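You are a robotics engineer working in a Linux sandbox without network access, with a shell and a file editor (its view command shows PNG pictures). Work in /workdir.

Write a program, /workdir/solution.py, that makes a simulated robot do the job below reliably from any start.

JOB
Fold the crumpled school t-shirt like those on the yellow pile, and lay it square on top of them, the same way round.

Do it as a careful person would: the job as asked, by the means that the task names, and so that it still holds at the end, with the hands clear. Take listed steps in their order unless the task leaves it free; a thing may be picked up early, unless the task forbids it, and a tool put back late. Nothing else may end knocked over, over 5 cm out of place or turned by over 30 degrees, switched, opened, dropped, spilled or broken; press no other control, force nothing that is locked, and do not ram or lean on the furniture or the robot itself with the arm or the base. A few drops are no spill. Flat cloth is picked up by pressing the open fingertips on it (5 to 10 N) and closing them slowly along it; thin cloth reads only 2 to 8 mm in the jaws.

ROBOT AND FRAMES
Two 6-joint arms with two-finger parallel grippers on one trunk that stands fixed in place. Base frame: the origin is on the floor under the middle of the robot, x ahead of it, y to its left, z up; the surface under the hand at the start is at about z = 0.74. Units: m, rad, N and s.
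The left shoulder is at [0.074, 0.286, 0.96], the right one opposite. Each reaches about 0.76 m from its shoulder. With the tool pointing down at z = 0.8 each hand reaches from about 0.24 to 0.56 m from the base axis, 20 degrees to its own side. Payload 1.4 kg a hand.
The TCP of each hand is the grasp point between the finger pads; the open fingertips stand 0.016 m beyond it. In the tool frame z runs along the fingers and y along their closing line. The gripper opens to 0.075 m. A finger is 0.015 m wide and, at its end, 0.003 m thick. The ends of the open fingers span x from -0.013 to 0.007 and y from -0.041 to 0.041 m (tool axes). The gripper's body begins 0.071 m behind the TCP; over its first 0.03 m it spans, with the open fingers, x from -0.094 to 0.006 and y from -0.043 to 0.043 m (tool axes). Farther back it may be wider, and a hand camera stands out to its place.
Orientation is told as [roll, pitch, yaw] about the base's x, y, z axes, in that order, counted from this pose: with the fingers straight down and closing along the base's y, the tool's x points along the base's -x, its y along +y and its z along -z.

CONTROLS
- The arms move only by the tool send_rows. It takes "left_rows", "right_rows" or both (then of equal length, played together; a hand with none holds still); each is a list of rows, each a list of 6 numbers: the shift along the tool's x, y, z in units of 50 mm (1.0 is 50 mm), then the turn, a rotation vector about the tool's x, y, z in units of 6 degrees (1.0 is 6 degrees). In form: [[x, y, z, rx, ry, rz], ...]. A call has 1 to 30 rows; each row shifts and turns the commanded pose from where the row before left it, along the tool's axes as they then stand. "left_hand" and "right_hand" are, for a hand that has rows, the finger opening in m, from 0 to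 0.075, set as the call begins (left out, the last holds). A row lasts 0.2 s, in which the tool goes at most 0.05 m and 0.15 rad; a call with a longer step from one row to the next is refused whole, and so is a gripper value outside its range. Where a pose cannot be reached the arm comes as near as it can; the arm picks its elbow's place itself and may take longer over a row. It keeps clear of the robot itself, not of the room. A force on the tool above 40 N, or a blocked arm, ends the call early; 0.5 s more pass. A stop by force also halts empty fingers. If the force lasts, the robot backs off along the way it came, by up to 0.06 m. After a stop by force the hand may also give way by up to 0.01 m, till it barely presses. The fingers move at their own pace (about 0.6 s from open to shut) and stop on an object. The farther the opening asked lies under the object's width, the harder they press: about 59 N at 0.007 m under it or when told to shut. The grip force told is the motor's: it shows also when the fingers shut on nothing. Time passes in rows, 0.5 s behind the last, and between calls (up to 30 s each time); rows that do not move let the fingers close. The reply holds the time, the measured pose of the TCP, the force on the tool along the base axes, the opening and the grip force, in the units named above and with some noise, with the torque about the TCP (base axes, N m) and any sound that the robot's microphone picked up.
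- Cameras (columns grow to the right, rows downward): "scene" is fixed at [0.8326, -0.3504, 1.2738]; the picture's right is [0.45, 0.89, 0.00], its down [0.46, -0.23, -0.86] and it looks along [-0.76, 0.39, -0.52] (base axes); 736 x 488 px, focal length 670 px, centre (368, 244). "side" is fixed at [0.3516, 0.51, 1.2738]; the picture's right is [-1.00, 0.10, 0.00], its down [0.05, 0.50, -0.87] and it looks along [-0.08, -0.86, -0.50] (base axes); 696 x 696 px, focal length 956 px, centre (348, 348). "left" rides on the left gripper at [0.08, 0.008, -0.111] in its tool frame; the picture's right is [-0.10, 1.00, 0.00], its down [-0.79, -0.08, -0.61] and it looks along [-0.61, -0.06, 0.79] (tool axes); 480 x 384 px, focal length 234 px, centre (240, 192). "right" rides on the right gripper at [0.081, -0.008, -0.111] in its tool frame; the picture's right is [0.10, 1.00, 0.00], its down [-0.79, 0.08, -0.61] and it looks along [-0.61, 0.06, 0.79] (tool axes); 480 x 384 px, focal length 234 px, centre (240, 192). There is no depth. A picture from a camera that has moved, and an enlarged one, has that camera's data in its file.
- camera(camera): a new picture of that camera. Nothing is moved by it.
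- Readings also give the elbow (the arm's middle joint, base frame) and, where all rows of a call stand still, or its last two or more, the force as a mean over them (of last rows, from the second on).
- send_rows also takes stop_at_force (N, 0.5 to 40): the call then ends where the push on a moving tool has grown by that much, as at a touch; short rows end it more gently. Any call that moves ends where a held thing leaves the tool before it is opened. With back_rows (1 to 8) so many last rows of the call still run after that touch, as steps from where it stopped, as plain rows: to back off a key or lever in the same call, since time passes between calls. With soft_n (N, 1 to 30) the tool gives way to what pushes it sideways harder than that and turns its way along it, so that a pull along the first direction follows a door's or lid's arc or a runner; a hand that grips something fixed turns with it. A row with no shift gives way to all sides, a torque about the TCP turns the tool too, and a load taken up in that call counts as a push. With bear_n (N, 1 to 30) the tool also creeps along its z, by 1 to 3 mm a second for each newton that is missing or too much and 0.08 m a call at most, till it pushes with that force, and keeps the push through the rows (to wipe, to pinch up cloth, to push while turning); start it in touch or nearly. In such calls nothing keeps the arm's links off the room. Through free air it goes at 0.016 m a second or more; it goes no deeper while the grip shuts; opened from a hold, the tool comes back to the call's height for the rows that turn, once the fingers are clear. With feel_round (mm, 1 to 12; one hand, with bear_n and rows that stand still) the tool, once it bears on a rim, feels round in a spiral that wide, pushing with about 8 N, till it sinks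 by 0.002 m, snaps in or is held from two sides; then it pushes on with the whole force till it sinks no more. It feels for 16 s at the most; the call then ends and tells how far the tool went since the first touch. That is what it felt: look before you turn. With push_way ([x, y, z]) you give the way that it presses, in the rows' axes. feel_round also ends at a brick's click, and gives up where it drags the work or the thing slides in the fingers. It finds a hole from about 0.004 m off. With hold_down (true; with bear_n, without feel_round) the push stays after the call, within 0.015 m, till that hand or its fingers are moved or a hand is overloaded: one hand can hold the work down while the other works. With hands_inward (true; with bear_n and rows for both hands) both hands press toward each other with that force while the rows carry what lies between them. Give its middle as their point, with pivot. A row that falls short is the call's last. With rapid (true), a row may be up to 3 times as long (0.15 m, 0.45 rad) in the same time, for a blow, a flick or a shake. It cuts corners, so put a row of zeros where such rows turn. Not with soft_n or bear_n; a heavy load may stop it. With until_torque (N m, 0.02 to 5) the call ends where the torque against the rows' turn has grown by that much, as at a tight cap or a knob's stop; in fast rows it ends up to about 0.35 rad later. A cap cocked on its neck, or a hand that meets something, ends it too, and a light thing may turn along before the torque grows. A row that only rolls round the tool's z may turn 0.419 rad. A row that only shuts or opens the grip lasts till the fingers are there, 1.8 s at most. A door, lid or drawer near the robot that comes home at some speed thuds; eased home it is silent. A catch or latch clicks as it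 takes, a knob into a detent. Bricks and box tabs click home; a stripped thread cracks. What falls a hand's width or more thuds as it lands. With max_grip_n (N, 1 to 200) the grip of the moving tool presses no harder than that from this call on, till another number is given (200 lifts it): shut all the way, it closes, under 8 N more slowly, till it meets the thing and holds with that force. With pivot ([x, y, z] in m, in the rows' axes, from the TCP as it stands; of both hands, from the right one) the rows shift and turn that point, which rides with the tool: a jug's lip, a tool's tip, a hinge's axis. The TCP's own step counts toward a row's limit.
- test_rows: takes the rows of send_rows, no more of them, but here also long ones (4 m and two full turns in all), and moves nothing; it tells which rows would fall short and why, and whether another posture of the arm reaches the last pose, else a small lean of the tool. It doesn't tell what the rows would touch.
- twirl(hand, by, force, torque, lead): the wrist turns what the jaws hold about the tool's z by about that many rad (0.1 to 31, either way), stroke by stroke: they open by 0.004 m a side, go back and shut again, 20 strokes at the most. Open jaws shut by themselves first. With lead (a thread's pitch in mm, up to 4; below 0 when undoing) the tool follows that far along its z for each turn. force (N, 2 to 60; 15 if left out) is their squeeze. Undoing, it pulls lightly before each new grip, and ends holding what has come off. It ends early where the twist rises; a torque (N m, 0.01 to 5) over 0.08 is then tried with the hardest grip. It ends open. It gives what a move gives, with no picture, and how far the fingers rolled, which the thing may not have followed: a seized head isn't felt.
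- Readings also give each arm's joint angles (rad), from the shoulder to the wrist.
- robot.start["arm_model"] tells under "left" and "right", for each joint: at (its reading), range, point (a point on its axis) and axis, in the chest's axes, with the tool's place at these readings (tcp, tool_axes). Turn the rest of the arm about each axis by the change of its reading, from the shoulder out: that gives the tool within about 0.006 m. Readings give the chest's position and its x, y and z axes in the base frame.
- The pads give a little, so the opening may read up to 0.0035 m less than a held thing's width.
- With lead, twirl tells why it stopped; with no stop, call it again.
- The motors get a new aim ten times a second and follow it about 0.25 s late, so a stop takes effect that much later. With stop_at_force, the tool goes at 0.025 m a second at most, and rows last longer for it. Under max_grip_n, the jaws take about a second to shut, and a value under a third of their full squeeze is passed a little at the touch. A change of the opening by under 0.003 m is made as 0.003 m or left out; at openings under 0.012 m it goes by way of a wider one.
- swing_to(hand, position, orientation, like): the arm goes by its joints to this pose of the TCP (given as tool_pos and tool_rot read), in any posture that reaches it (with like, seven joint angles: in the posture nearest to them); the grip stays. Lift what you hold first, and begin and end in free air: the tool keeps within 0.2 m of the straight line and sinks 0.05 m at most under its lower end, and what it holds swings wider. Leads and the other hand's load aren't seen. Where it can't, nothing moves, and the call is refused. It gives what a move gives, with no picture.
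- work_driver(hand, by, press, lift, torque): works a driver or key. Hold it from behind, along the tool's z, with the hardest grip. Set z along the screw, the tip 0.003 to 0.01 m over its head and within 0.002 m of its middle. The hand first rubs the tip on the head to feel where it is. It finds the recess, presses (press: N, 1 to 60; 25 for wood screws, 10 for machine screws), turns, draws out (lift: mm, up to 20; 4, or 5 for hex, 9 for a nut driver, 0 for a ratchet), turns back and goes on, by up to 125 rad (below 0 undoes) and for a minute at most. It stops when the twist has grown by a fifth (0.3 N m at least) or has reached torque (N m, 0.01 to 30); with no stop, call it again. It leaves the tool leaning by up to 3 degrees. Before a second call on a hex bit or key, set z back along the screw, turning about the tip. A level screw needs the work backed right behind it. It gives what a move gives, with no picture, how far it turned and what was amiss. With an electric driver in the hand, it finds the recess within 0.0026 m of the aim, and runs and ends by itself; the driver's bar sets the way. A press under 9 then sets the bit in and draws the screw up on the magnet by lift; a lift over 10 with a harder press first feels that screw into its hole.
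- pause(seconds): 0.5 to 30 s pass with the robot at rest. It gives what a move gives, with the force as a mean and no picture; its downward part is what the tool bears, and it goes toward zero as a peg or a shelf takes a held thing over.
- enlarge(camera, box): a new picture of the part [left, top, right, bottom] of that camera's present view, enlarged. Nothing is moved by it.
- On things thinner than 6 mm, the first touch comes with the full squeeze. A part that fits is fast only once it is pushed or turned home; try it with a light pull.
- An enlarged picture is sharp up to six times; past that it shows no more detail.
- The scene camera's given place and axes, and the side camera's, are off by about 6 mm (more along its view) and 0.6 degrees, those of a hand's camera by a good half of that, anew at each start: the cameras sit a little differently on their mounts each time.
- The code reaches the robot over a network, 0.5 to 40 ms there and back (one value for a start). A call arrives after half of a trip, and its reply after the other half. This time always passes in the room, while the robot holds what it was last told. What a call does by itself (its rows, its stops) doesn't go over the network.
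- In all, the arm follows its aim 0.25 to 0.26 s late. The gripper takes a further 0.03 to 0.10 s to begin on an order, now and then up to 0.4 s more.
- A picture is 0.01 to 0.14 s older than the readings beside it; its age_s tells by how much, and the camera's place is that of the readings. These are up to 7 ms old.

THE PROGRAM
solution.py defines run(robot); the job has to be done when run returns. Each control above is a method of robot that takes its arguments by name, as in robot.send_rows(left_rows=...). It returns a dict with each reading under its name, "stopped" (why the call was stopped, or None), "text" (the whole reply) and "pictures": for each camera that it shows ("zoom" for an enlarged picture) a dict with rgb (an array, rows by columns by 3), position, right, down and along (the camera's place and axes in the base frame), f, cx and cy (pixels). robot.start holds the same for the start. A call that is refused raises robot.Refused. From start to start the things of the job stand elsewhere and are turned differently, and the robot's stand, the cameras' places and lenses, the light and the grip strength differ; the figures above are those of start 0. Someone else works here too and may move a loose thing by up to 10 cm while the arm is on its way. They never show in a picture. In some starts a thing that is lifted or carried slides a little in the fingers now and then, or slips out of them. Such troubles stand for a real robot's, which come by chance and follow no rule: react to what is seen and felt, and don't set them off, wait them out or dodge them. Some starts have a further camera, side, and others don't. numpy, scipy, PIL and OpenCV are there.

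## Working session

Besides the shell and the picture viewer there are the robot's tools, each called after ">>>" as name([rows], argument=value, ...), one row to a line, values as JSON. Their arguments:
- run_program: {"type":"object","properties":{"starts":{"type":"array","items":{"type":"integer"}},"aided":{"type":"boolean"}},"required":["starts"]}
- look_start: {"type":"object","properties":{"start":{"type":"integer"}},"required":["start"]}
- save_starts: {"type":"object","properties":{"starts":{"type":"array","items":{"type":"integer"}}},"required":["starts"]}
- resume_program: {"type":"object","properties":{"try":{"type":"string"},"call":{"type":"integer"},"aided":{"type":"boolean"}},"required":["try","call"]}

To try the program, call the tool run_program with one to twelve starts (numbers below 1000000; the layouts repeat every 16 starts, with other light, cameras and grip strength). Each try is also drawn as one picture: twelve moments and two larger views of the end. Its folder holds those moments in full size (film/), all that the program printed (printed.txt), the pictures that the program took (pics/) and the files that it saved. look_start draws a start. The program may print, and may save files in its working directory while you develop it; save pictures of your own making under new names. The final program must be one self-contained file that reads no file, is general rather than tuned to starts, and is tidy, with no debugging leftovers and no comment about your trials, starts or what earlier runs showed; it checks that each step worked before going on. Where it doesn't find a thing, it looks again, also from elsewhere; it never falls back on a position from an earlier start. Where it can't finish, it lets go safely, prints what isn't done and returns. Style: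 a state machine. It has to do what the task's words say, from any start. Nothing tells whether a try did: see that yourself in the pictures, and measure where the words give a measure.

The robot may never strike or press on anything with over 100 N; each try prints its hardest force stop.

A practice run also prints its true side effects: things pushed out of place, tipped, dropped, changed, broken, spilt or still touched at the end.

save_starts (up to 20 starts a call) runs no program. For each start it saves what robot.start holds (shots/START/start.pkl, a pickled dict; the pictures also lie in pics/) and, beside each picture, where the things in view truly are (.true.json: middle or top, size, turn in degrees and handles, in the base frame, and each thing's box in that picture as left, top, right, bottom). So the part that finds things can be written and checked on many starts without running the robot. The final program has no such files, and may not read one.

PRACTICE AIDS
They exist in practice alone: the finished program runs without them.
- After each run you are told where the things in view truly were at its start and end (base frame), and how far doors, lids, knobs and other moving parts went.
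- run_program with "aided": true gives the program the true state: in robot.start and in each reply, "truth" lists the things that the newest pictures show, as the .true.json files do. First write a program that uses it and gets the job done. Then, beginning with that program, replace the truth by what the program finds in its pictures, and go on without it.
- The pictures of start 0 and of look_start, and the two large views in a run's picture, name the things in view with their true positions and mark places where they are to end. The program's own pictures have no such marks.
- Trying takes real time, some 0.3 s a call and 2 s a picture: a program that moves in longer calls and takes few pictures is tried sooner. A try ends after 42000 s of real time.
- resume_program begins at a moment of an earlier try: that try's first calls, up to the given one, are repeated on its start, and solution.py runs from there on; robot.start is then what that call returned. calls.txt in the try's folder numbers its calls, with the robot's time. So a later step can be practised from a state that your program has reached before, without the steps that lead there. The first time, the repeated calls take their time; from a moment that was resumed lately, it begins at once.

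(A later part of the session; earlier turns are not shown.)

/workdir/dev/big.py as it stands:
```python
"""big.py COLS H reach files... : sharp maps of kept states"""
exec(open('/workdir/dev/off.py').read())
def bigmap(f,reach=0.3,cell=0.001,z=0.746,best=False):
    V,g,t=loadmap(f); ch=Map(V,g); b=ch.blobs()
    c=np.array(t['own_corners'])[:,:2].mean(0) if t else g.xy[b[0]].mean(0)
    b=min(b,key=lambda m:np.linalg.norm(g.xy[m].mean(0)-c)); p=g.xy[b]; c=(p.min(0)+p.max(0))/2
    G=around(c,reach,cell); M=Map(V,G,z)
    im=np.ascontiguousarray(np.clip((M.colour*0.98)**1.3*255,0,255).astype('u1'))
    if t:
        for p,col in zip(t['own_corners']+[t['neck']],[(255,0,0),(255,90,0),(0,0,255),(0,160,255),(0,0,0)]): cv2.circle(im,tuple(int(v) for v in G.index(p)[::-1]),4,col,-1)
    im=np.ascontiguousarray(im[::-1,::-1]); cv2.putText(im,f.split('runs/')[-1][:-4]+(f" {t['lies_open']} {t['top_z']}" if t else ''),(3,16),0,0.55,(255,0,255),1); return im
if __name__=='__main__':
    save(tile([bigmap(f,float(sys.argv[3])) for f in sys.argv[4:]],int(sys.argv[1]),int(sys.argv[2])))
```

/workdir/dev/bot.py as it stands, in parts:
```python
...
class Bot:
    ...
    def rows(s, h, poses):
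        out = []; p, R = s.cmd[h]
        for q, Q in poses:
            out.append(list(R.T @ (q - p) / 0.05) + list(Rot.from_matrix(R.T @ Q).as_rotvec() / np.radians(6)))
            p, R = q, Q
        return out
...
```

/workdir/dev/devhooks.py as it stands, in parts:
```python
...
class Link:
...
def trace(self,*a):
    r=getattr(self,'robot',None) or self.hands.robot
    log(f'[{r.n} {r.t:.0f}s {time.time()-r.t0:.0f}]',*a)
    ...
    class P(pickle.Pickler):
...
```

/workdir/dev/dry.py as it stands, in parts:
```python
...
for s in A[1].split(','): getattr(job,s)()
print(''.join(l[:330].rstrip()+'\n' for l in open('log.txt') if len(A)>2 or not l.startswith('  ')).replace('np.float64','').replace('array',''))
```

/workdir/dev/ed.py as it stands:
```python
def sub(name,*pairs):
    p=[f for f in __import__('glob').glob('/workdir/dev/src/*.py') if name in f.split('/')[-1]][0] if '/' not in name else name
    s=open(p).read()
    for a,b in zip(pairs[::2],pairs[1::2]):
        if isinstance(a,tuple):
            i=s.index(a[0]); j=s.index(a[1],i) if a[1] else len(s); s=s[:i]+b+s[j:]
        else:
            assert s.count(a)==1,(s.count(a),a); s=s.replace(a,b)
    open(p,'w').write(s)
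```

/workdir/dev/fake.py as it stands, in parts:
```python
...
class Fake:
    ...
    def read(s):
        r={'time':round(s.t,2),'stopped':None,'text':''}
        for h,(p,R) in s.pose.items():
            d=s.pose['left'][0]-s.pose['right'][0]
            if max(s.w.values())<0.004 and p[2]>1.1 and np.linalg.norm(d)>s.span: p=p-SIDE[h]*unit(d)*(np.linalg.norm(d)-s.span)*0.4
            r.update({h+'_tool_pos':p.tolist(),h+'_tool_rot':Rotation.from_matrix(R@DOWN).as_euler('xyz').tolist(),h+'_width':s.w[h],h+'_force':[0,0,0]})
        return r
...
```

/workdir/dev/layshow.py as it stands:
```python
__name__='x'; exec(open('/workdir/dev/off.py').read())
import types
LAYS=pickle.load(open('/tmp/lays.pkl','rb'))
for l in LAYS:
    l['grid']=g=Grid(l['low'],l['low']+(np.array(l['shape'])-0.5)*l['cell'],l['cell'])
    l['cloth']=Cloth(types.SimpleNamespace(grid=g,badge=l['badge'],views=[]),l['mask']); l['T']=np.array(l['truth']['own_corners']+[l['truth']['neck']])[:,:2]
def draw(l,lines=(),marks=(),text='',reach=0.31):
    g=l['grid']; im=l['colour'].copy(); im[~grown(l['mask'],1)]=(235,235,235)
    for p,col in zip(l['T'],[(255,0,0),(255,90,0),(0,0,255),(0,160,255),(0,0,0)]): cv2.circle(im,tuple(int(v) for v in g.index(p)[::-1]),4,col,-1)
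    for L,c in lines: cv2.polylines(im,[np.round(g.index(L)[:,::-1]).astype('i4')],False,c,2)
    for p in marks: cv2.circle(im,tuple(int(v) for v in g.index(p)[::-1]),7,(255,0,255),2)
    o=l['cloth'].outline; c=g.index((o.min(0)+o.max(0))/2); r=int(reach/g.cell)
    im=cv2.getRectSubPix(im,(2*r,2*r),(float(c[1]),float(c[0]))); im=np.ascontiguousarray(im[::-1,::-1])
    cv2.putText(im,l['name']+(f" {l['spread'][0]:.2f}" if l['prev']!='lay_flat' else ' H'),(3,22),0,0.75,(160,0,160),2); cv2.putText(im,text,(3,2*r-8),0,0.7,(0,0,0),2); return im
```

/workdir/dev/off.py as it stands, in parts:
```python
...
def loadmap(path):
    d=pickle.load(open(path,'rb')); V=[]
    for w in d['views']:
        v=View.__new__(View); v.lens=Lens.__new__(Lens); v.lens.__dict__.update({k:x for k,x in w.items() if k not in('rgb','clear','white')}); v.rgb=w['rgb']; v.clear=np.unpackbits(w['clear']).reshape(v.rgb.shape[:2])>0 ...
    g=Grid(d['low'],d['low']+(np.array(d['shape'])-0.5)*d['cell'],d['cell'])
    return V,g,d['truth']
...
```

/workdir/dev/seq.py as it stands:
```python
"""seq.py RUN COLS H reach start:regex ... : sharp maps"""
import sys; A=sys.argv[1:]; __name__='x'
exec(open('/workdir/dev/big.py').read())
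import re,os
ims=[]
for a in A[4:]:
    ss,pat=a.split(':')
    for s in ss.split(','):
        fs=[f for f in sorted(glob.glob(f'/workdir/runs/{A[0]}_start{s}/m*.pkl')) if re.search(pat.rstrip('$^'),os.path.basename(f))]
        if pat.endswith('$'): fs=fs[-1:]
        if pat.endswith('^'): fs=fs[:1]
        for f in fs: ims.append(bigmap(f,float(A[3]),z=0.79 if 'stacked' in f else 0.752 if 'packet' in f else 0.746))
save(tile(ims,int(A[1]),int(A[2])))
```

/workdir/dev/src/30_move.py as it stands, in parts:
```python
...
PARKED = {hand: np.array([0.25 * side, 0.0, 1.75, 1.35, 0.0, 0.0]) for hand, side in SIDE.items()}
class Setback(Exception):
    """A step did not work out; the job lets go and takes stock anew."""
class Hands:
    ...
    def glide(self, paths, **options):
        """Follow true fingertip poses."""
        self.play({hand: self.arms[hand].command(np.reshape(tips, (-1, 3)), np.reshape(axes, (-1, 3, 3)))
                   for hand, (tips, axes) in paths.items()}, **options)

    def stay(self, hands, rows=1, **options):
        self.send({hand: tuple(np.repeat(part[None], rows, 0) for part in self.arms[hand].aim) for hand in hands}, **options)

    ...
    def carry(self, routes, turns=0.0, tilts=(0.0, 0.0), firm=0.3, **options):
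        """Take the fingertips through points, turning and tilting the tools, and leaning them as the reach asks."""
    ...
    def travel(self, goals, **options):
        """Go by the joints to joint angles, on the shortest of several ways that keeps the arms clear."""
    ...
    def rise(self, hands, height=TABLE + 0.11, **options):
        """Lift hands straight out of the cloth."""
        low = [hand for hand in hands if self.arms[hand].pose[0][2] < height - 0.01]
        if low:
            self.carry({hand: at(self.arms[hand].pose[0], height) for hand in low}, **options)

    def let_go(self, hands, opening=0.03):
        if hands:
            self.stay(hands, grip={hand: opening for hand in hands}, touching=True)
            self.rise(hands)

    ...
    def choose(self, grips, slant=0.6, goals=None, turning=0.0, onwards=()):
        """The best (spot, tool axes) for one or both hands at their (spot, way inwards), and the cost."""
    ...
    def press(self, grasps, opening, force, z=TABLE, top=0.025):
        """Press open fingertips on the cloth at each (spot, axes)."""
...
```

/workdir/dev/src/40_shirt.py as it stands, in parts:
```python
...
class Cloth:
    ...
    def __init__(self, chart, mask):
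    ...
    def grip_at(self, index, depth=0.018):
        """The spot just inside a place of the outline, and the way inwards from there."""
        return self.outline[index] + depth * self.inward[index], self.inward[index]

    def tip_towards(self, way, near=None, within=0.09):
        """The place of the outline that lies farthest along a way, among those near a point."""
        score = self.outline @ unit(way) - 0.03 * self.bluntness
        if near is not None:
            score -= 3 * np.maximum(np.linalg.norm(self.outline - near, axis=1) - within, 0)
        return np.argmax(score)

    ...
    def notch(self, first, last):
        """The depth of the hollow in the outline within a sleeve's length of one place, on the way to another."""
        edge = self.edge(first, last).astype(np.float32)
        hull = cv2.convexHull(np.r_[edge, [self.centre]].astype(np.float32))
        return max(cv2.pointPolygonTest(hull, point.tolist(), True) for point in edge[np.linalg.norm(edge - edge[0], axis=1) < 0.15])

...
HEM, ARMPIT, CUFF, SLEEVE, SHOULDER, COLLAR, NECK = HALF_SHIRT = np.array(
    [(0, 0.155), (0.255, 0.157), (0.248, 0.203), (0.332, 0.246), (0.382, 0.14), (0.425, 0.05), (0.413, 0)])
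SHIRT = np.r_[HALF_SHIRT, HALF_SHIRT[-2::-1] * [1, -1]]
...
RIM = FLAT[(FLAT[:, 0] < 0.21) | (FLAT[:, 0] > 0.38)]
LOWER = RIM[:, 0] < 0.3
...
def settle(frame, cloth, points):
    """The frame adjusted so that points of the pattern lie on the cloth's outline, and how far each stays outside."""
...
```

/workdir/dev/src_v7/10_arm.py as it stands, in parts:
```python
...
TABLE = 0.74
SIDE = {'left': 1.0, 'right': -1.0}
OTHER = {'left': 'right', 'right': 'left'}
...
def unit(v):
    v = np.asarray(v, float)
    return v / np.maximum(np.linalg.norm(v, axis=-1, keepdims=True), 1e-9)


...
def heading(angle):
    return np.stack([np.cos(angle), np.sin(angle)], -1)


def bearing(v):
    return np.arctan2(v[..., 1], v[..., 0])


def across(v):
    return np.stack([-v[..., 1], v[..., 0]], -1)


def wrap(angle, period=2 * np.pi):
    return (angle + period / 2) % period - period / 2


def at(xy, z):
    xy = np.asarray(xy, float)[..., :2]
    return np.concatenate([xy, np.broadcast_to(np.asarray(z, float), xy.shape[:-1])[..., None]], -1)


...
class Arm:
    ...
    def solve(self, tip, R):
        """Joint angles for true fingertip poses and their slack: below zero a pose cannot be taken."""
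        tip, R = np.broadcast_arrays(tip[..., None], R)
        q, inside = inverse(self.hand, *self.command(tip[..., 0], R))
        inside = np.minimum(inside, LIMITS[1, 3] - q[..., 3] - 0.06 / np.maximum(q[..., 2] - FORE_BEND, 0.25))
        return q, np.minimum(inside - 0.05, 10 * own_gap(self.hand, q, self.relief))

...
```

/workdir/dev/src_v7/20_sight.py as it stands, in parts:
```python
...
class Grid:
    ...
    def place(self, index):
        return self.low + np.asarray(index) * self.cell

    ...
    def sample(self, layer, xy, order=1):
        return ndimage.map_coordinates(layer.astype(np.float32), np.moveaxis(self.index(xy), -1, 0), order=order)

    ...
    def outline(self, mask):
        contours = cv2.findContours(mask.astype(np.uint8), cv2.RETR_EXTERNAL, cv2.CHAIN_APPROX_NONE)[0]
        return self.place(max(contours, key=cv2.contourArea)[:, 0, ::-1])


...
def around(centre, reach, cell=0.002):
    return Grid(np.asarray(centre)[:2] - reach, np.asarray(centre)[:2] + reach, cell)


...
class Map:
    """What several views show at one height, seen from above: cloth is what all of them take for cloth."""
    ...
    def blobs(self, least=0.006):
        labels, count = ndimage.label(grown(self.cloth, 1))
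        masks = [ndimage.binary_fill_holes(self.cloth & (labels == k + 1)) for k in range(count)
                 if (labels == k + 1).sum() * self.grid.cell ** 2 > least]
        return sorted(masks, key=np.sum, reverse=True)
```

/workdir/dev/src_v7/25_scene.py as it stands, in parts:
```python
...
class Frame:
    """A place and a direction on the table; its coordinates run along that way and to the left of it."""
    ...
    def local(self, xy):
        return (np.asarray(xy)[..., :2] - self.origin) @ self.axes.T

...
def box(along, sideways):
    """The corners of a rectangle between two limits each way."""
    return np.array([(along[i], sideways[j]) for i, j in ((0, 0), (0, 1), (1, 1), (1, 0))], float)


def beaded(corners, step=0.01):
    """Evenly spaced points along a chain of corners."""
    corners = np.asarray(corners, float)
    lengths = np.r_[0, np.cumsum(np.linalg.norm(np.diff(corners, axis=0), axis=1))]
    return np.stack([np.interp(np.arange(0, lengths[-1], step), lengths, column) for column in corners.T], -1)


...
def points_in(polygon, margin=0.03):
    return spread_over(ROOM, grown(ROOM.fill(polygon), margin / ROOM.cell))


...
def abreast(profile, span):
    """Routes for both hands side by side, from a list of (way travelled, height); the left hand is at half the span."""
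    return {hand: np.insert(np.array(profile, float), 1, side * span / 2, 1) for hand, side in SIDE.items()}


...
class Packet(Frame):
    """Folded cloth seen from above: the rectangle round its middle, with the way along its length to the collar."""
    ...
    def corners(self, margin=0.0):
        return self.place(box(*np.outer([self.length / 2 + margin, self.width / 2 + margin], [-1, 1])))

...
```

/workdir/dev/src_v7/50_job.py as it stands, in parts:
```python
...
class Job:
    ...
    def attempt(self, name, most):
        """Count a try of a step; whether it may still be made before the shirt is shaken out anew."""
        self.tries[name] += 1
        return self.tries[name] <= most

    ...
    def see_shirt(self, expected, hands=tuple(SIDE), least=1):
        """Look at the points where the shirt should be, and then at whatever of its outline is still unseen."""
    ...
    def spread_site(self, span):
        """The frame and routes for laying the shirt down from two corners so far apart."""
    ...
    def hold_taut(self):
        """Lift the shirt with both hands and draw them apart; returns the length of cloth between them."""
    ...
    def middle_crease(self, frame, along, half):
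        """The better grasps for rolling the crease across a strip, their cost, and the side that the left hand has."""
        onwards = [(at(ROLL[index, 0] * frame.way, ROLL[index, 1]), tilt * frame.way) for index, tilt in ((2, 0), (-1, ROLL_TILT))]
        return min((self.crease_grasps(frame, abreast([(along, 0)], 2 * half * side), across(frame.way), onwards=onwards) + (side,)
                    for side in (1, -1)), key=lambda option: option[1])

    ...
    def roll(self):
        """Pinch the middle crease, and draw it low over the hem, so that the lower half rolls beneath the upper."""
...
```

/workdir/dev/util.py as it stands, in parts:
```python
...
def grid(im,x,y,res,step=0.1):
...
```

View /tmp/v.png

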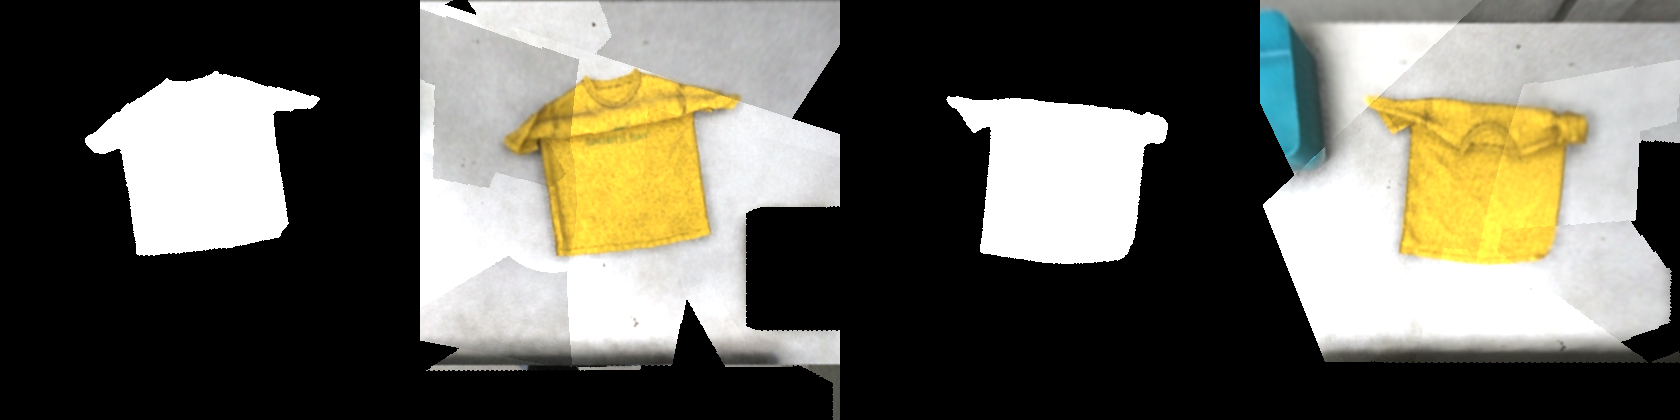

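```bash
cd /workdir; cat > /tmp/e.py <<'E'
import sys; sys.path.insert(0,'/workdir/dev')
from ed import sub
sub('40_shirt',("    def find_hem","\n\n# The flat shirt"),'''    def held_corners(self, ends):
        """The places of the outline at which the shirt was let go, near two points."""
        back = unit(ends.mean(0) - self.centre)
        return [self.tip_towards(unit(end - other) + 0.5 * back, end, 0.05) for end, other in (ends, ends[::-1])]

    def find_hem(self, held):
        """The frame of the hem, if it shows as a straight edge between two corners, one of them neither held nor a cuff."""
        def free(corner):
            plain = all(self.notch(corner, corner + step) < 0.04 for step in (-110, 110))
            return plain and all(np.linalg.norm(self.outline[corner] - self.outline[other]) > 0.07 for other in held)

        options = [(0.03, None)]
        for pair in itertools.combinations(self.corners, 2):
            edge = self.edge(*pair)
            half, frame = np.linalg.norm(edge[-1] - edge[0]) / 2, Frame((edge[0] + edge[-1]) / 2, across(edge[-1] - edge[0]))
            if 0.12 < half < 0.168 and any(self.bluntness[corner] < 0.33 and free(corner) for corner in pair):
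                frame.way *= np.sign(frame.local(self.centre)[0])
                along, sideways = frame.local(edge).T
                behind = self.grid.sample(self.mask, frame.place(beaded([(0.07, -half), (0.07, half)]))).mean()
                bend = np.ptp(along[np.abs(sideways) < half - 0.025])
                options.append((bend + 0.4 * abs(half - HEM[1]) + 0.03 * (1 - behind), frame))
        return min(options, key=cheapest)[1]

    def likely_sleeves(self, held):
        """A corner that hung low and the held one that is its mate: a sleeve has its armpit on the side away from the other."""
        line, options = Frame(self.outline[held[0]], across(np.subtract(*self.outline[held]))), []
        for corner, (end, other) in itertools.product(self.corners, (held, held[::-1])):
            apart, beside = np.linalg.norm(self.outline[[end, other]] - self.outline[corner], axis=1)
            if min(apart, beside) > 0.1:
                score = min(self.notch(corner, other), 0.04) - self.notch(corner, end) - 0.2 * self.bluntness[corner]
                options.append((-score - 0.2 * apart - 0.1 * abs(line.local(self.outline[corner])[0]), (corner, end)))
        return min(options, key=cheapest, default=(0, None))[1]
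''')
sub('50_job',
"""        self.views = self.cloth = self.frame = self.packet = self.site = self.ends = None
        self.lead, self.side, self.lay_sign, self.span = 'left', 1, 1, 0.0
""","""        self.views = self.cloth = self.frame = self.packet = self.ends = self.corners = None
        self.lead, self.side, self.lay_sign, self.span, self.by_hem = 'left', 1, 1, 0.0, False
""",
"""        whole = new is not None and new.fullness > 0.93 and max(abs(new.length - old.length), abs(new.width - old.width)) < 0.03
""","""        whole = new is not None and new.fullness > 0.93 and old.width - 0.02 < new.width < new.length < COLLAR[0] / 1.6
""","""        return whole and np.linalg.norm(new.origin - old.origin) < 0.04
""","""        return whole and np.abs(new.corners() - old.corners()).max() < 0.04
""",
("        self.frame, misses = settle(body, cloth, RIM[LOWER])","    def judge_lay"),
'''        held = [] if self.ends is None else cloth.held_corners(self.ends)
        body, misses = settle(body, cloth, RIM[LOWER])
        self.frame = body if body_fit > 0.7 and np.percentile(np.abs(misses), 80) < 0.011 else cloth.find_hem(held)
        if self.frame is not None and self.attempt('hem', 5):
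            return self.take_hem
        self.corners = held and cloth.likely_sleeves(held)
        return self.take_corners if self.corners and self.attempt('corners', 4) else self.take_tip

''',
"if hem > top and not self.ends else","if hem > top and self.by_hem else",
"if self.hold_taut() > 0.41 or self.tries['trail'] > 5:","if self.hold_taut() > 0.405 or self.tries['trail'] > 2:",
"if self.tries['trail'] % 3 == 1:","if self.tries['trail'] == 1:",
"""        depth, last = (0.35, 0.04) if span > 0.4 else (0.46, 0.16)
        profile = [(-0.2, 0.48), (-0.2, depth + 0.04), (-0.14, depth - 0.04), (0.16, last + 0.04), (0.2, last), (0.2, 0.03)]
        plan = abreast(profile, self.lay_sign * span)
        hem = abreast([(-0.14, 0)], self.lay_sign * 0.3)
""","""        plan, hem = abreast(CORNER_LAY, self.lay_sign * span), abreast([(-0.14, 0)], self.lay_sign * 0.3)
""",
"""# Ways of the fingertips as (distance, height). The hem: towards the collar, from where the hem is to lie.
""","""# Ways of the fingertips as (distance, height). Any two corners: from the middle of the place where the shirt is to lie.
CORNER_LAY = np.array([(-0.2, 0.48), (-0.2, 0.39), (-0.14, 0.31), (0.16, 0.08), (0.2, 0.04), (0.2, 0.03)])
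# The hem: towards the collar, from where the hem is to lie.
""",
('''        """Hold the shirt up taut by two corners."""''',"    def take_pair"),
'''        """Hold the shirt up taut by two corners; if they are no farther apart than those of the hem, lay it as by those."""
        self.side = self.lay_sign
        return self.lay_flat if self.hold_taut() < 2 * HEM[1] + 0.005 else self.lay_down

    def lay_down(self):
        """Draw the shirt down on the table from both hands, with its lowest part trailing."""
        site, routes = self.spread_site(self.span)
        self.trace('spread', round(self.span, 3), site.origin, site.way)  # DEV
        self.hands.carry(routes, firm=0.05)
        return self.leave(routes, site.place(box((-0.2, 0.24), (-self.span / 2 - 0.03, self.span / 2 + 0.03))), False)

    def leave(self, routes, outline, by_hem):
        """Let go at the ends of the routes, and look at the shirt where it should lie."""
        self.ends, self.lay_sign, self.by_hem = np.array([route[-1, :2] for route in routes.values()]), 1, by_hem
        self.hands.let_go(list(SIDE))
        self.see_shirt(points_in(outline))
        return self.take_stock

    def take_corners(self):
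        """Pinch the two corners that are most likely the sleeves."""
        grips = [self.cloth.grip_at(corner) for corner in self.corners]
        self.pinch(min((self.hands.choose(dict(zip(SIDE, grips[::order]))) for order in (1, -1)), key=lambda option: option[1])[0])
        self.ends = None
        return self.spread

''',
"""        hands.let_go(list(SIDE))
        self.see_shirt(points_in(self.frame.place(SHIRT)))
        return self.take_stock
""","""        return self.leave(routes, self.frame.place(SHIRT), True)
""",
"""    # ---- looking
""",'''    def pinch(self, grasps, **options):
        self.hands.pinch(grasps, self.cloth.centre, **options)

    # ---- looking
''',
"""        self.hands.pinch(grasps)
        return self.start_afresh""","""        self.pinch(grasps)
        return self.start_afresh""",
"hands.pinch(hands.choose({lead: corner})[0])","self.pinch(hands.choose({lead: corner})[0])",
"hands.pinch(hands.choose({OTHER[lead]: corner})[0])","self.pinch(hands.choose({OTHER[lead]: corner})[0])",
"""        self.hands.pinch(grasps)
        return side""","""        self.pinch(grasps)
        return side""",
"""        hands.pinch(grasps)
        self.folds, self.ends = 1, None""","""        self.pinch(grasps)
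        self.folds, self.ends = 1, None""",
"""        hands.pinch(grasps)
        self.folds, out""","""        self.pinch(grasps)
        self.folds, out""",
"hands.pinch(grasps, 0.045, top=0.04)","self.pinch(grasps, opening=0.045, top=0.04)",
"hands.pinch(grasps, top=0.04)","self.pinch(grasps, top=0.04)",
"strip.width / 2 - 0.012 - 0.004 * (self.tries['roll'] - 1)","strip.width / 2 - 0.014",
"self.middle_crease(site, fold, half - 0.012)","self.middle_crease(site, fold, half - 0.014)",
)
sub('30_move',("    def press(","    def level_axes"),'''    def press(self, grasps, opening, force, z=TABLE, top=0.025):
        """Bring open fingertips over each (spot, axes), and press them on the cloth."""
        self.rise(list(grasps), z + 0.07)
        above = {hand: self.arms[hand].solve(at(spot, z + 0.07), R)[0] for hand, (spot, R) in grasps.items()}
        idle = [hand for hand in SIDE if hand not in grasps and not self.arms[hand].holding]
        if idle:
            above[idle[0]] = PARKED[idle[0]]
        self.travel(above, grip={hand: opening for hand in grasps})
        self.bear(grasps, force, z, top, 3)

    def bear(self, grasps, force, z, top, rows):
        """Come down from the top of the cloth to a height, and bear on it for so many rows."""
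        self.glide({hand: ([at(spot, z + top), at(spot, z + 0.004)], [R, R]) for hand, (spot, R) in grasps.items()},
                   step=0.025, touching=True)
        self.stay(grasps, rows, bear_n=force, touching=True)
        for hand in grasps:
            arm = self.arms[hand]
            arm.aim = at(arm.aim[0], arm.read[0][2] - 0.001 * force), arm.aim[1]

    def pinch(self, grasps, centre, opening=0.04, top=0.025):
        """Press open fingertips on the cloth and close them along it; an empty hand tries again, harder and farther in."""
        if grasps is None:
            raise Setback('the shirt is out of reach')
        self.press(grasps, opening, 6, TABLE, top)
        for last in (False, True):
            self.stay(grasps, grip={hand: 0.0 for hand in grasps}, max_grip_n=50, touching=True)
            for hand in grasps:
                self.arms[hand].holding = self.arms[hand].width > 0.0008
            grasps = {hand: (spot + 0.007 * unit(centre - spot), R) for hand, (spot, R) in grasps.items() if not self.arms[hand].holding}
            if not grasps:
                return
            if last:
                raise Setback('the fingers shut on nothing')
            self.glide({hand: (at(spot, TABLE + top), R) for hand, (spot, R) in grasps.items()}, hold=2,
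                       grip={hand: opening for hand in grasps})
            self.bear(grasps, 9, TABLE, top, 6)

''')
E
python /tmp/e.py; grep -n "self.site\|hands.pinch" dev/src/*.py; cat > /tmp/t2.py <<'E'
exec(open('/workdir/dev/layshow.py').read())
ims=[]
for l in LAYS:
    if l['prev']=='lay_flat': continue
    c=l['cloth']; span,ox,oy,wx,wy=l['spread'][:5]; site=Frame((ox,oy),(wx,wy))
    held=c.held_corners(site.place([(0.2,span/2),(0.2,-span/2)])); h=c.find_hem(held); H=l['T'][:2]; S=l['T'][2:4]
    if h is not None:
        if np.linalg.norm(H.mean(0)-h.origin)>0.04: print('FALSE HEM',l['name'])
        continue
    p=c.likely_sleeves(held)
    lab=p and [('H','H','S','S','N')[np.argmin(np.linalg.norm(l['T']-c.outline[k],axis=1))] if np.linalg.norm(l['T']-c.outline[k],axis=1).min()<0.06 else '-' for k in p]
    print(l['name'],lab and ''.join(lab),end='; ')
E
python /tmp/t2.py
```

```text
dev/src/50_job.py:55:        self.hands.pinch(grasps, self.cloth.centre, **options)
026:0/64 HS; 026:1/69 -S; 026:1/127 SS; 026:1/234 SS; 026:10/68 SS; 026:10/81 SS; 026:10/134 SS; 026:11/61 None; 026:11/74 SS; 026:11/201 SS; 026:3/60 HH; 026:3/74 SS; 026:3/89 HS; 026:3/105 S-; 026:3/137 -N; 026:3/196 SS; 026:3/249 SS; 026:6/65 NH; 026:6/82 H-; 026:6/99 SS; 026:6/147 SN; 026:6/164 SS; 026:9/73 SS; 026:9/269 SS; 028:16/60 SS; 028:16/74 SS; 028:17/66 SS; 028:18/71 SS; 028:18/84 SS; 028:18/101 HS; 028:18/141 SS; 028:19/68 SS; FALSE HEM 028:21/211
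028:26/78 SS; 028:26/108 -S; 028:27/79 -H; 028:27/92 SN; 028:27/127 S-; 028:27/141 SS; 028:27/159 SS; 028:27/174 SN; 028:31/64 HH; 028:31/78 SH; 028:31/93 SN; 028:31/107 SS; 
```

```bash
cd /workdir; cat > /tmp/t4.py <<'E'
__name__='x'; exec(open('/workdir/dev/off.py').read())
def ang(o,k=20):
    z=(np.roll(o,k,0)-o)@[1,1j]; return np.angle((z**4/np.abs(z)**3).sum())/4
for f in sorted(glob.glob('/workdir/runs/028_start*/m*_packet.pkl')):
    V,g,t=loadmap(f); ch=Map(V,g); c=np.array(t['own_corners'])[:,:2].mean(0)
    b=min(ch.blobs(),key=lambda m:np.linalg.norm(g.xy[m].mean(0)-c)); P=Packet(g,b,None,0); o=g.outline(b)
    print(f[-28:-11],np.round([P.length,P.width],3),np.degrees([wrap(bearing(P.way),np.pi/2),ang(o),ang(o,35)]).round(1),end=' | ')
print()
import devhooks
for f in sorted(glob.glob('/workdir/runs/028_start*/m*_survey.pkl')):
    V,g,t=loadmap(f); s=int(f.split('start')[1].split('/')[0])%16
    p={0:(.355,-.465),1:(.355,-.715),2:(.305,-.415),15:(.305,-.415),3:(.305,-.715),9:(.305,-.115),5:(.405,-.665),6:(.405,-.515),7:(.405,-.415),11:(.405,-.415),8:(.405,-.315),10:(.405,-.715)}[s]
    G=around(p,0.26); ch=Map(V,G,0.771); ch.cloth&=Map(V,G,TABLE+0.008).cloth; B=ch.blobs()
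    if not B: continue
    b=min(B,key=lambda m:np.linalg.norm(G.xy[m].mean(0)-p)); P=Packet(G,b,None,0); o=G.outline(b)
    print(s,np.round([P.length,P.width],3),np.degrees([wrap(bearing(P.way),np.pi/2),ang(o),ang(o,35)]).round(1))
E
python /tmp/t4.py
```

```text
028_start16/m0148 [0.429 0.175] [22.5 22.3 22.3] | 028_start16/m0172 [0.407 0.181] [21.  21.8 21.5] | 028_start16/m0189 [0.223 0.185] [22.  23.  23.1] | 028_start16/m0198 [0.222 0.191] [-3.5 -3.9 -3.6] | 028_start17/m0142 [0.418 0.166] [1.5 0.6 1. ] | 028_start17/m0159 [0.22  0.186] [24.5 12.7 16.9] | 028_start17/m0168 [0.217 0.184] [ 8.5 -1.2  3.1] | 028_start19/m0151 [0.427 0.151] [-41.5 -40.4 -40.1] | 028_start19/m0178 [0.417 0.151] [-39.5 -39.2 -39.3] | 028_start19/m0201 [0.197 0.157] [-44.  -41.9 -40.9] | 028_start19/m0212 [0.192 0.158] [ 0.5 -0.3 -0.3] | 028_start19/m0221 [0.191 0.16 ] [15.  11.6 13.6] | 028_start19/m0244 [0.181 0.161] [16.  12.4 13.5] | 028_start21/m0177 [0.39  0.229] [-16.  -25.4 -24.2] | 028_start22/m0129 [0.422 0.171] [19.  19.3 19.1] | 028_start22/m0146 [0.21 0.18] [21.5 22.4 22.1] | 028_start22/m0155 [0.214 0.182] [-1.5 -2.4 -2.7] | 028_start23/m0100 [0.422 0.167] [-20.  -19.9 -19.7] | 028_start23/m0120 [0.222 0.181] [-6.  -6.9 -5.8] | 028_start23/m0131 [0.22  0.184] [9.5 8.  8.6] | 028_start23/m0140 [0.225 0.185] [1.5 1.4 2. ] | 028_start24/m0097 [0.418 0.17 ] [13.5 13.1 13.5] | 028_start24/m0114 [0.221 0.194] [14.5 14.  15.1] | 028_start24/m0123 [0.219 0.196] [ 1.5 -0.9  0. ] | 028_start25/m0097 [0.412 0.165] [44.  43.4 43.4] | 028_start25/m0114 [0.23  0.178] [-43.  -44.2 -44.6] | 028_start25/m0124 [0.222 0.179] [4.  3.2 3. ] | 028_start25/m0132 [0.226 0.176] [-3.  -2.2 -2.6] | 
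```

```bash
cd /workdir; cat > /tmp/e.py <<'E'
import sys; sys.path.insert(0,'/workdir/dev')
from ed import sub
sub('25_scene',("        cells, angles = grid.xy[mask]","        self.badge = None"),'''        cells, outline = grid.xy[mask], grid.outline(mask)
        chords = (np.roll(outline, 30, 0) - outline) @ (1, 1j)
        ways = heading(np.angle((chords ** 4 / (np.abs(chords) ** 3 + 1e-12)).sum()) / 4 + np.array([0, np.pi / 2]))
        low, high = np.percentile(cells @ ways.T, [2, 98], axis=0)
        super().__init__((low + high) / 2 @ ways, ways[np.argmax(high - low)])
        self.width, self.length = np.sort(high - low) / 0.96
        self.top = top
        self.fullness = len(cells) * grid.cell ** 2 / (self.length * self.width)
        self.overhang = (np.abs(self.local(outline)) - (self.length / 2, self.width / 2)).max()
''')
E
python /tmp/e.py; f(){ awk -v a=$2 -v b=$3 '{n=$1; gsub(/\[/,"",n); if (n+0>=a && n+0<=b) print}' runs/028_start$1/log.txt | grep -v truth | sed 's/np.float64//g; s/array//g; s/  */ /g' | cut -c1-400; }; f 17 142 151; grep -h -o "out of reach.\{0,140\}" runs/028*/log.txt | cut -c40-200 | head -20; grep -h -o "('the [a-z ]*leant.\{0,100\}" runs/028*/log.txt | head; python dev/seq.py 028 7 270 0.26 '17,19,25:first|packet' '21:first|m0177'
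```

```text
[142 277s 6732] STATE take_stock
[142 277s 6732] packet [ 0.352 -0.128] [-0.026 1. ] [0.418 0.166 1. 0.01 ] [0.075 0. ] 0.770286892304493
[142 277s 6732] STATE roll
[142 277s 6733] roll 3.43 [('left', ([ 0.281, -0.137]), ([-3.115, 0. , 0. ])), ('right', ([ 0.423, -0.133]), ([0.026, 0.349, 0.009]))]
[142 277s 6733] travel cost 9.1
 143 281.8s dt4.4 real15 l n12 tip[ 0.284 -0.109 0.809] lag[ 3. 27. -2.] F[2.5, 5.5, 3.1] w0.0449 | r n12 tip[ 0.415 -0.153 0.809] lag[ -8. -19. 1.] F[-4.0, -12.5, -1.5] w0.0451 ['rapid', 'left_hand', 'right_hand'] 
 144 283.0s dt1.2 real29 l n3 tip[ 0.275 -0.12 0.746] lag[-6. 16. 1.] F[-5.4, 13.6, 7.6] w0.0446 | r n3 tip[ 0.416 -0.139 0.75 ] lag[-7. -6. 6.] F[1.0, -10.0, 19.3] w0.0451 [] 
 145 283.9s dt0.9 real43 l n2 tip[ 0.275 -0.12 0.746] lag[-6. 16. 1.] F[-3.5, 11.1, 6.9] w0.0446 | r n2 tip[ 0.415 -0.139 0.751] lag[-7. -5. 7.] F[7.5, -7.0, 11.4] w0.0451 ['bear_n'] 
 146 289.5s dt5.6 real194 l n1 tip[ 0.275 -0.121 0.746] lag[-6. 15. 5.] F[-1.4, 3.9, 6.3] w0.006 | r n1 tip[ 0.416 -0.139 0.75 ] lag[-7. -6. 5.] F[3.6, -7.6, 8.8] w0.0031 ['max_grip_n', 'left_hand', 'right_hand'] 
 147 292.9s dt3.4 real117 l n13 tip[ 0.277 -0.193 0.86 ] lag[-3. -6. 5.] F[-1.8, 6.2, -0.7] w0.0029 | r n13 tip[ 0.425 -0.178 0.857] lag[-2. 5. 1.] F[3.7, 1.8, -0.1] w0.0029 [] 
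 148 294.8s dt1.9 real103 l n6 tip[ 0.284 -0.33 0.767] lag[-0. -3. 5.] F[-2.1, 9.1, 0.8] w0.0029 | r n6 tip[ 0.428 -0.323 0.762] lag[-2. 0. 1.] F[-3.2, 1.7, 2.4] w0.0029 [] 
 149 295.7s dt0.9 real43 l n1 tip[ 0.283 -0.33 0.764] lag[-1. -2. 0.] F[2.5, -4.8, -0.8] w0.025 | r n1 tip[ 0.429 -0.323 0.762] lag[-0. -0. -1.] F[1.0, -0.7, -1.1] w0.025 ['left_hand', 'right_hand'] 
 150 301.4s dt5.7 real145 l n25 tip[ 0.284 -0.352 0.85 ] lag[-0. 0. -2.] F[-0.7, 0.2, -1.5] w0.025 | r n25 tip[ 0.432 -0.348 0.851] lag[ 1. -0. -1.] F[-0.2, 0.3, -1.9] w0.025 [] 
 151 304.1s dt2.7 real8 r n10 tip[ 0.277 -0.593 1.201] lag[1. 2. 2.] F[1.2, -0.2, 1.7] w0.0749 ['rapid', 'right_hand'] 
arm can', 'row 4 (row 4: the arm is stretched; short by 0.001 m and 0.017 rad)')]

arm can', 'row 9 (row 9: joint 4 at its end (1 is at the shoulder); short by 0.011 m and 0.035 rad)')]
arm can', 'row 3 (row 3: joint 4 at its end (1 is at the shoulder); short by 0.02 m and 0.052 rad)')]
arm can', "row 15 (row 15: the arm can't take that pose from this posture; short by 0.008 m and 0.087 rad)")]
```

View /tmp/v.png

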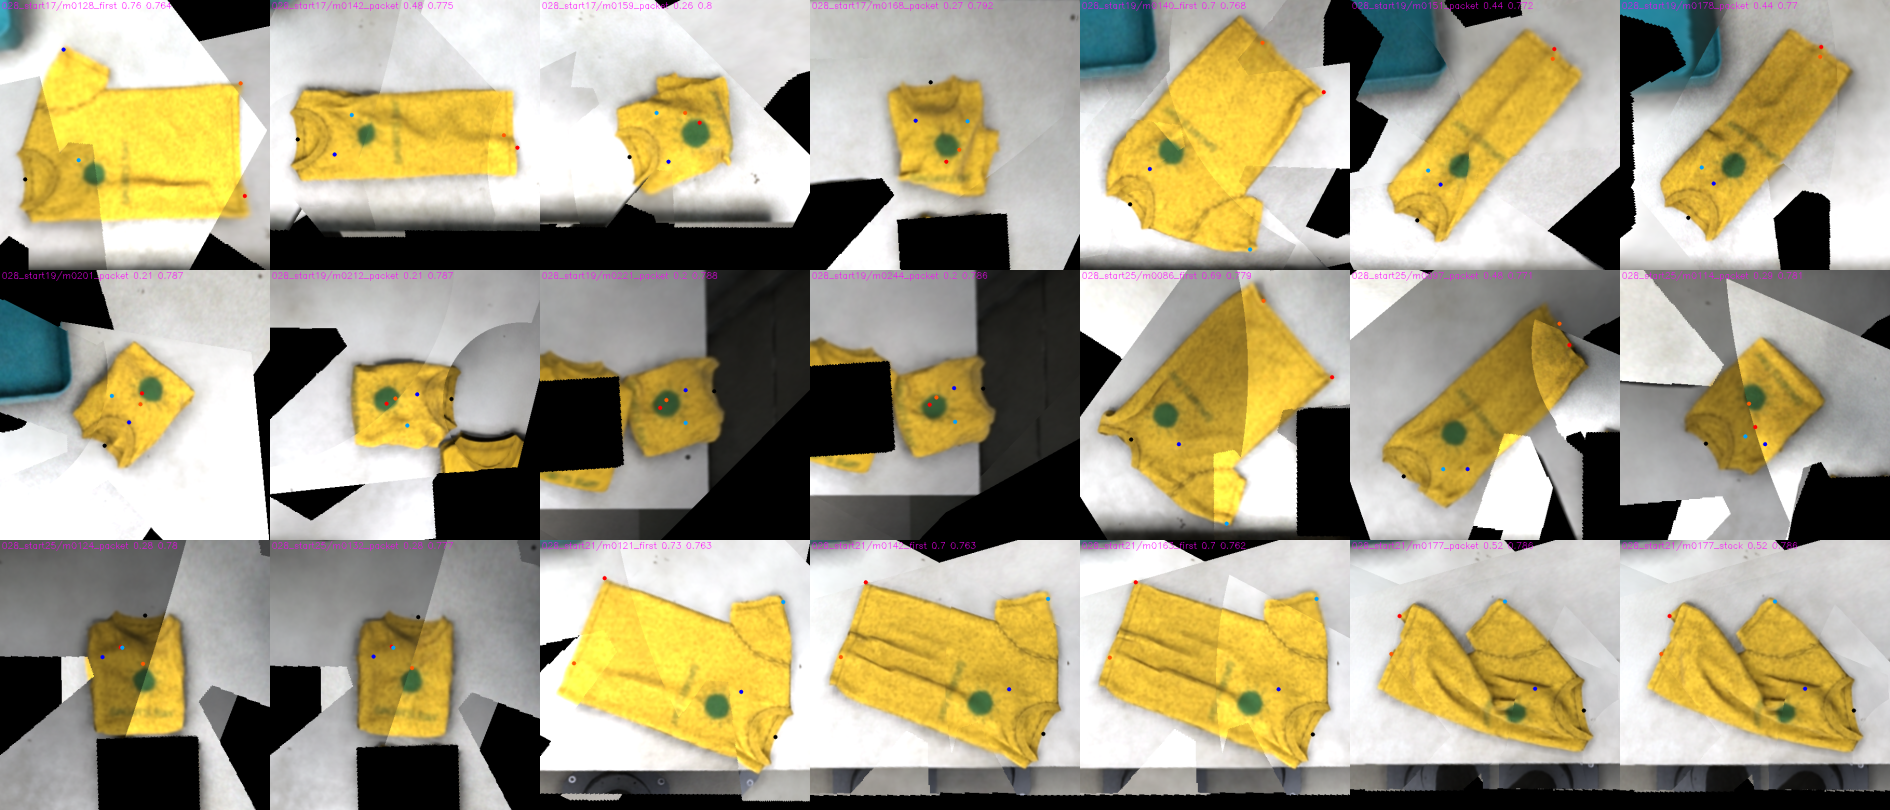

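```bash
cd /workdir; wc -l dev/src/*; cat dev/exp2.py; cat dev/build.py; cat dev/dryall.sh; nproc
```

```text
    7 dev/src/00_head.py
  292 dev/src/10_arm.py
  253 dev/src/20_sight.py
  220 dev/src/25_scene.py
  397 dev/src/30_move.py
  125 dev/src/40_shirt.py
  524 dev/src/50_job.py
 1818 total
def run(robot): devhooks.drive(globals(),robot,setbacks=3,minutes=135)
#!/usr/bin/env python3
"""build.py [final] [exp.py]: concatenates src into solution.py"""
import sys,glob,re
src=''.join(open(f).read().rstrip('\n')+'\n\n' for f in sorted(glob.glob('/workdir/dev/src/*.py'))).rstrip('\n')+'\n'
if 'final' in sys.argv:
    src=''.join(l for l in src.splitlines(True) if not l.rstrip().endswith('# DEV'))
else:
    src+="\nimport sys; sys.path.insert(0,'/workdir/dev')\nimport devhooks; devhooks.install(globals())\n"
    for a in sys.argv[1:]: src+=open(a).read()
open('/workdir/solution.py','w').write(src)
compile(src,'solution.py','exec')
#!/bin/bash
export OMP_NUM_THREADS=1 OPENBLAS_NUM_THREADS=1
echo $@ | tr ' ' '\n' | xargs -P2 -I{} sh -c 'python /workdir/dev/fake.py {} > /tmp/fake_{}.out 2>&1'
for s in $@; do echo "== $s: $(grep -c BAD /tmp/fake_$s.out) bad, $(grep -c ARMS /tmp/fake_$s.out) arms; $(tail -2 /tmp/fake_$s.out | tr '\n' ' ')"; grep -E 'SETBACK|PATH|Error' /tmp/fake_start$s/log.txt | grep -v "'scene'" | sed 's/survey take_tip start_afresh trail trail spread take_corners spread//' | cut -c1-250; done
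2
```

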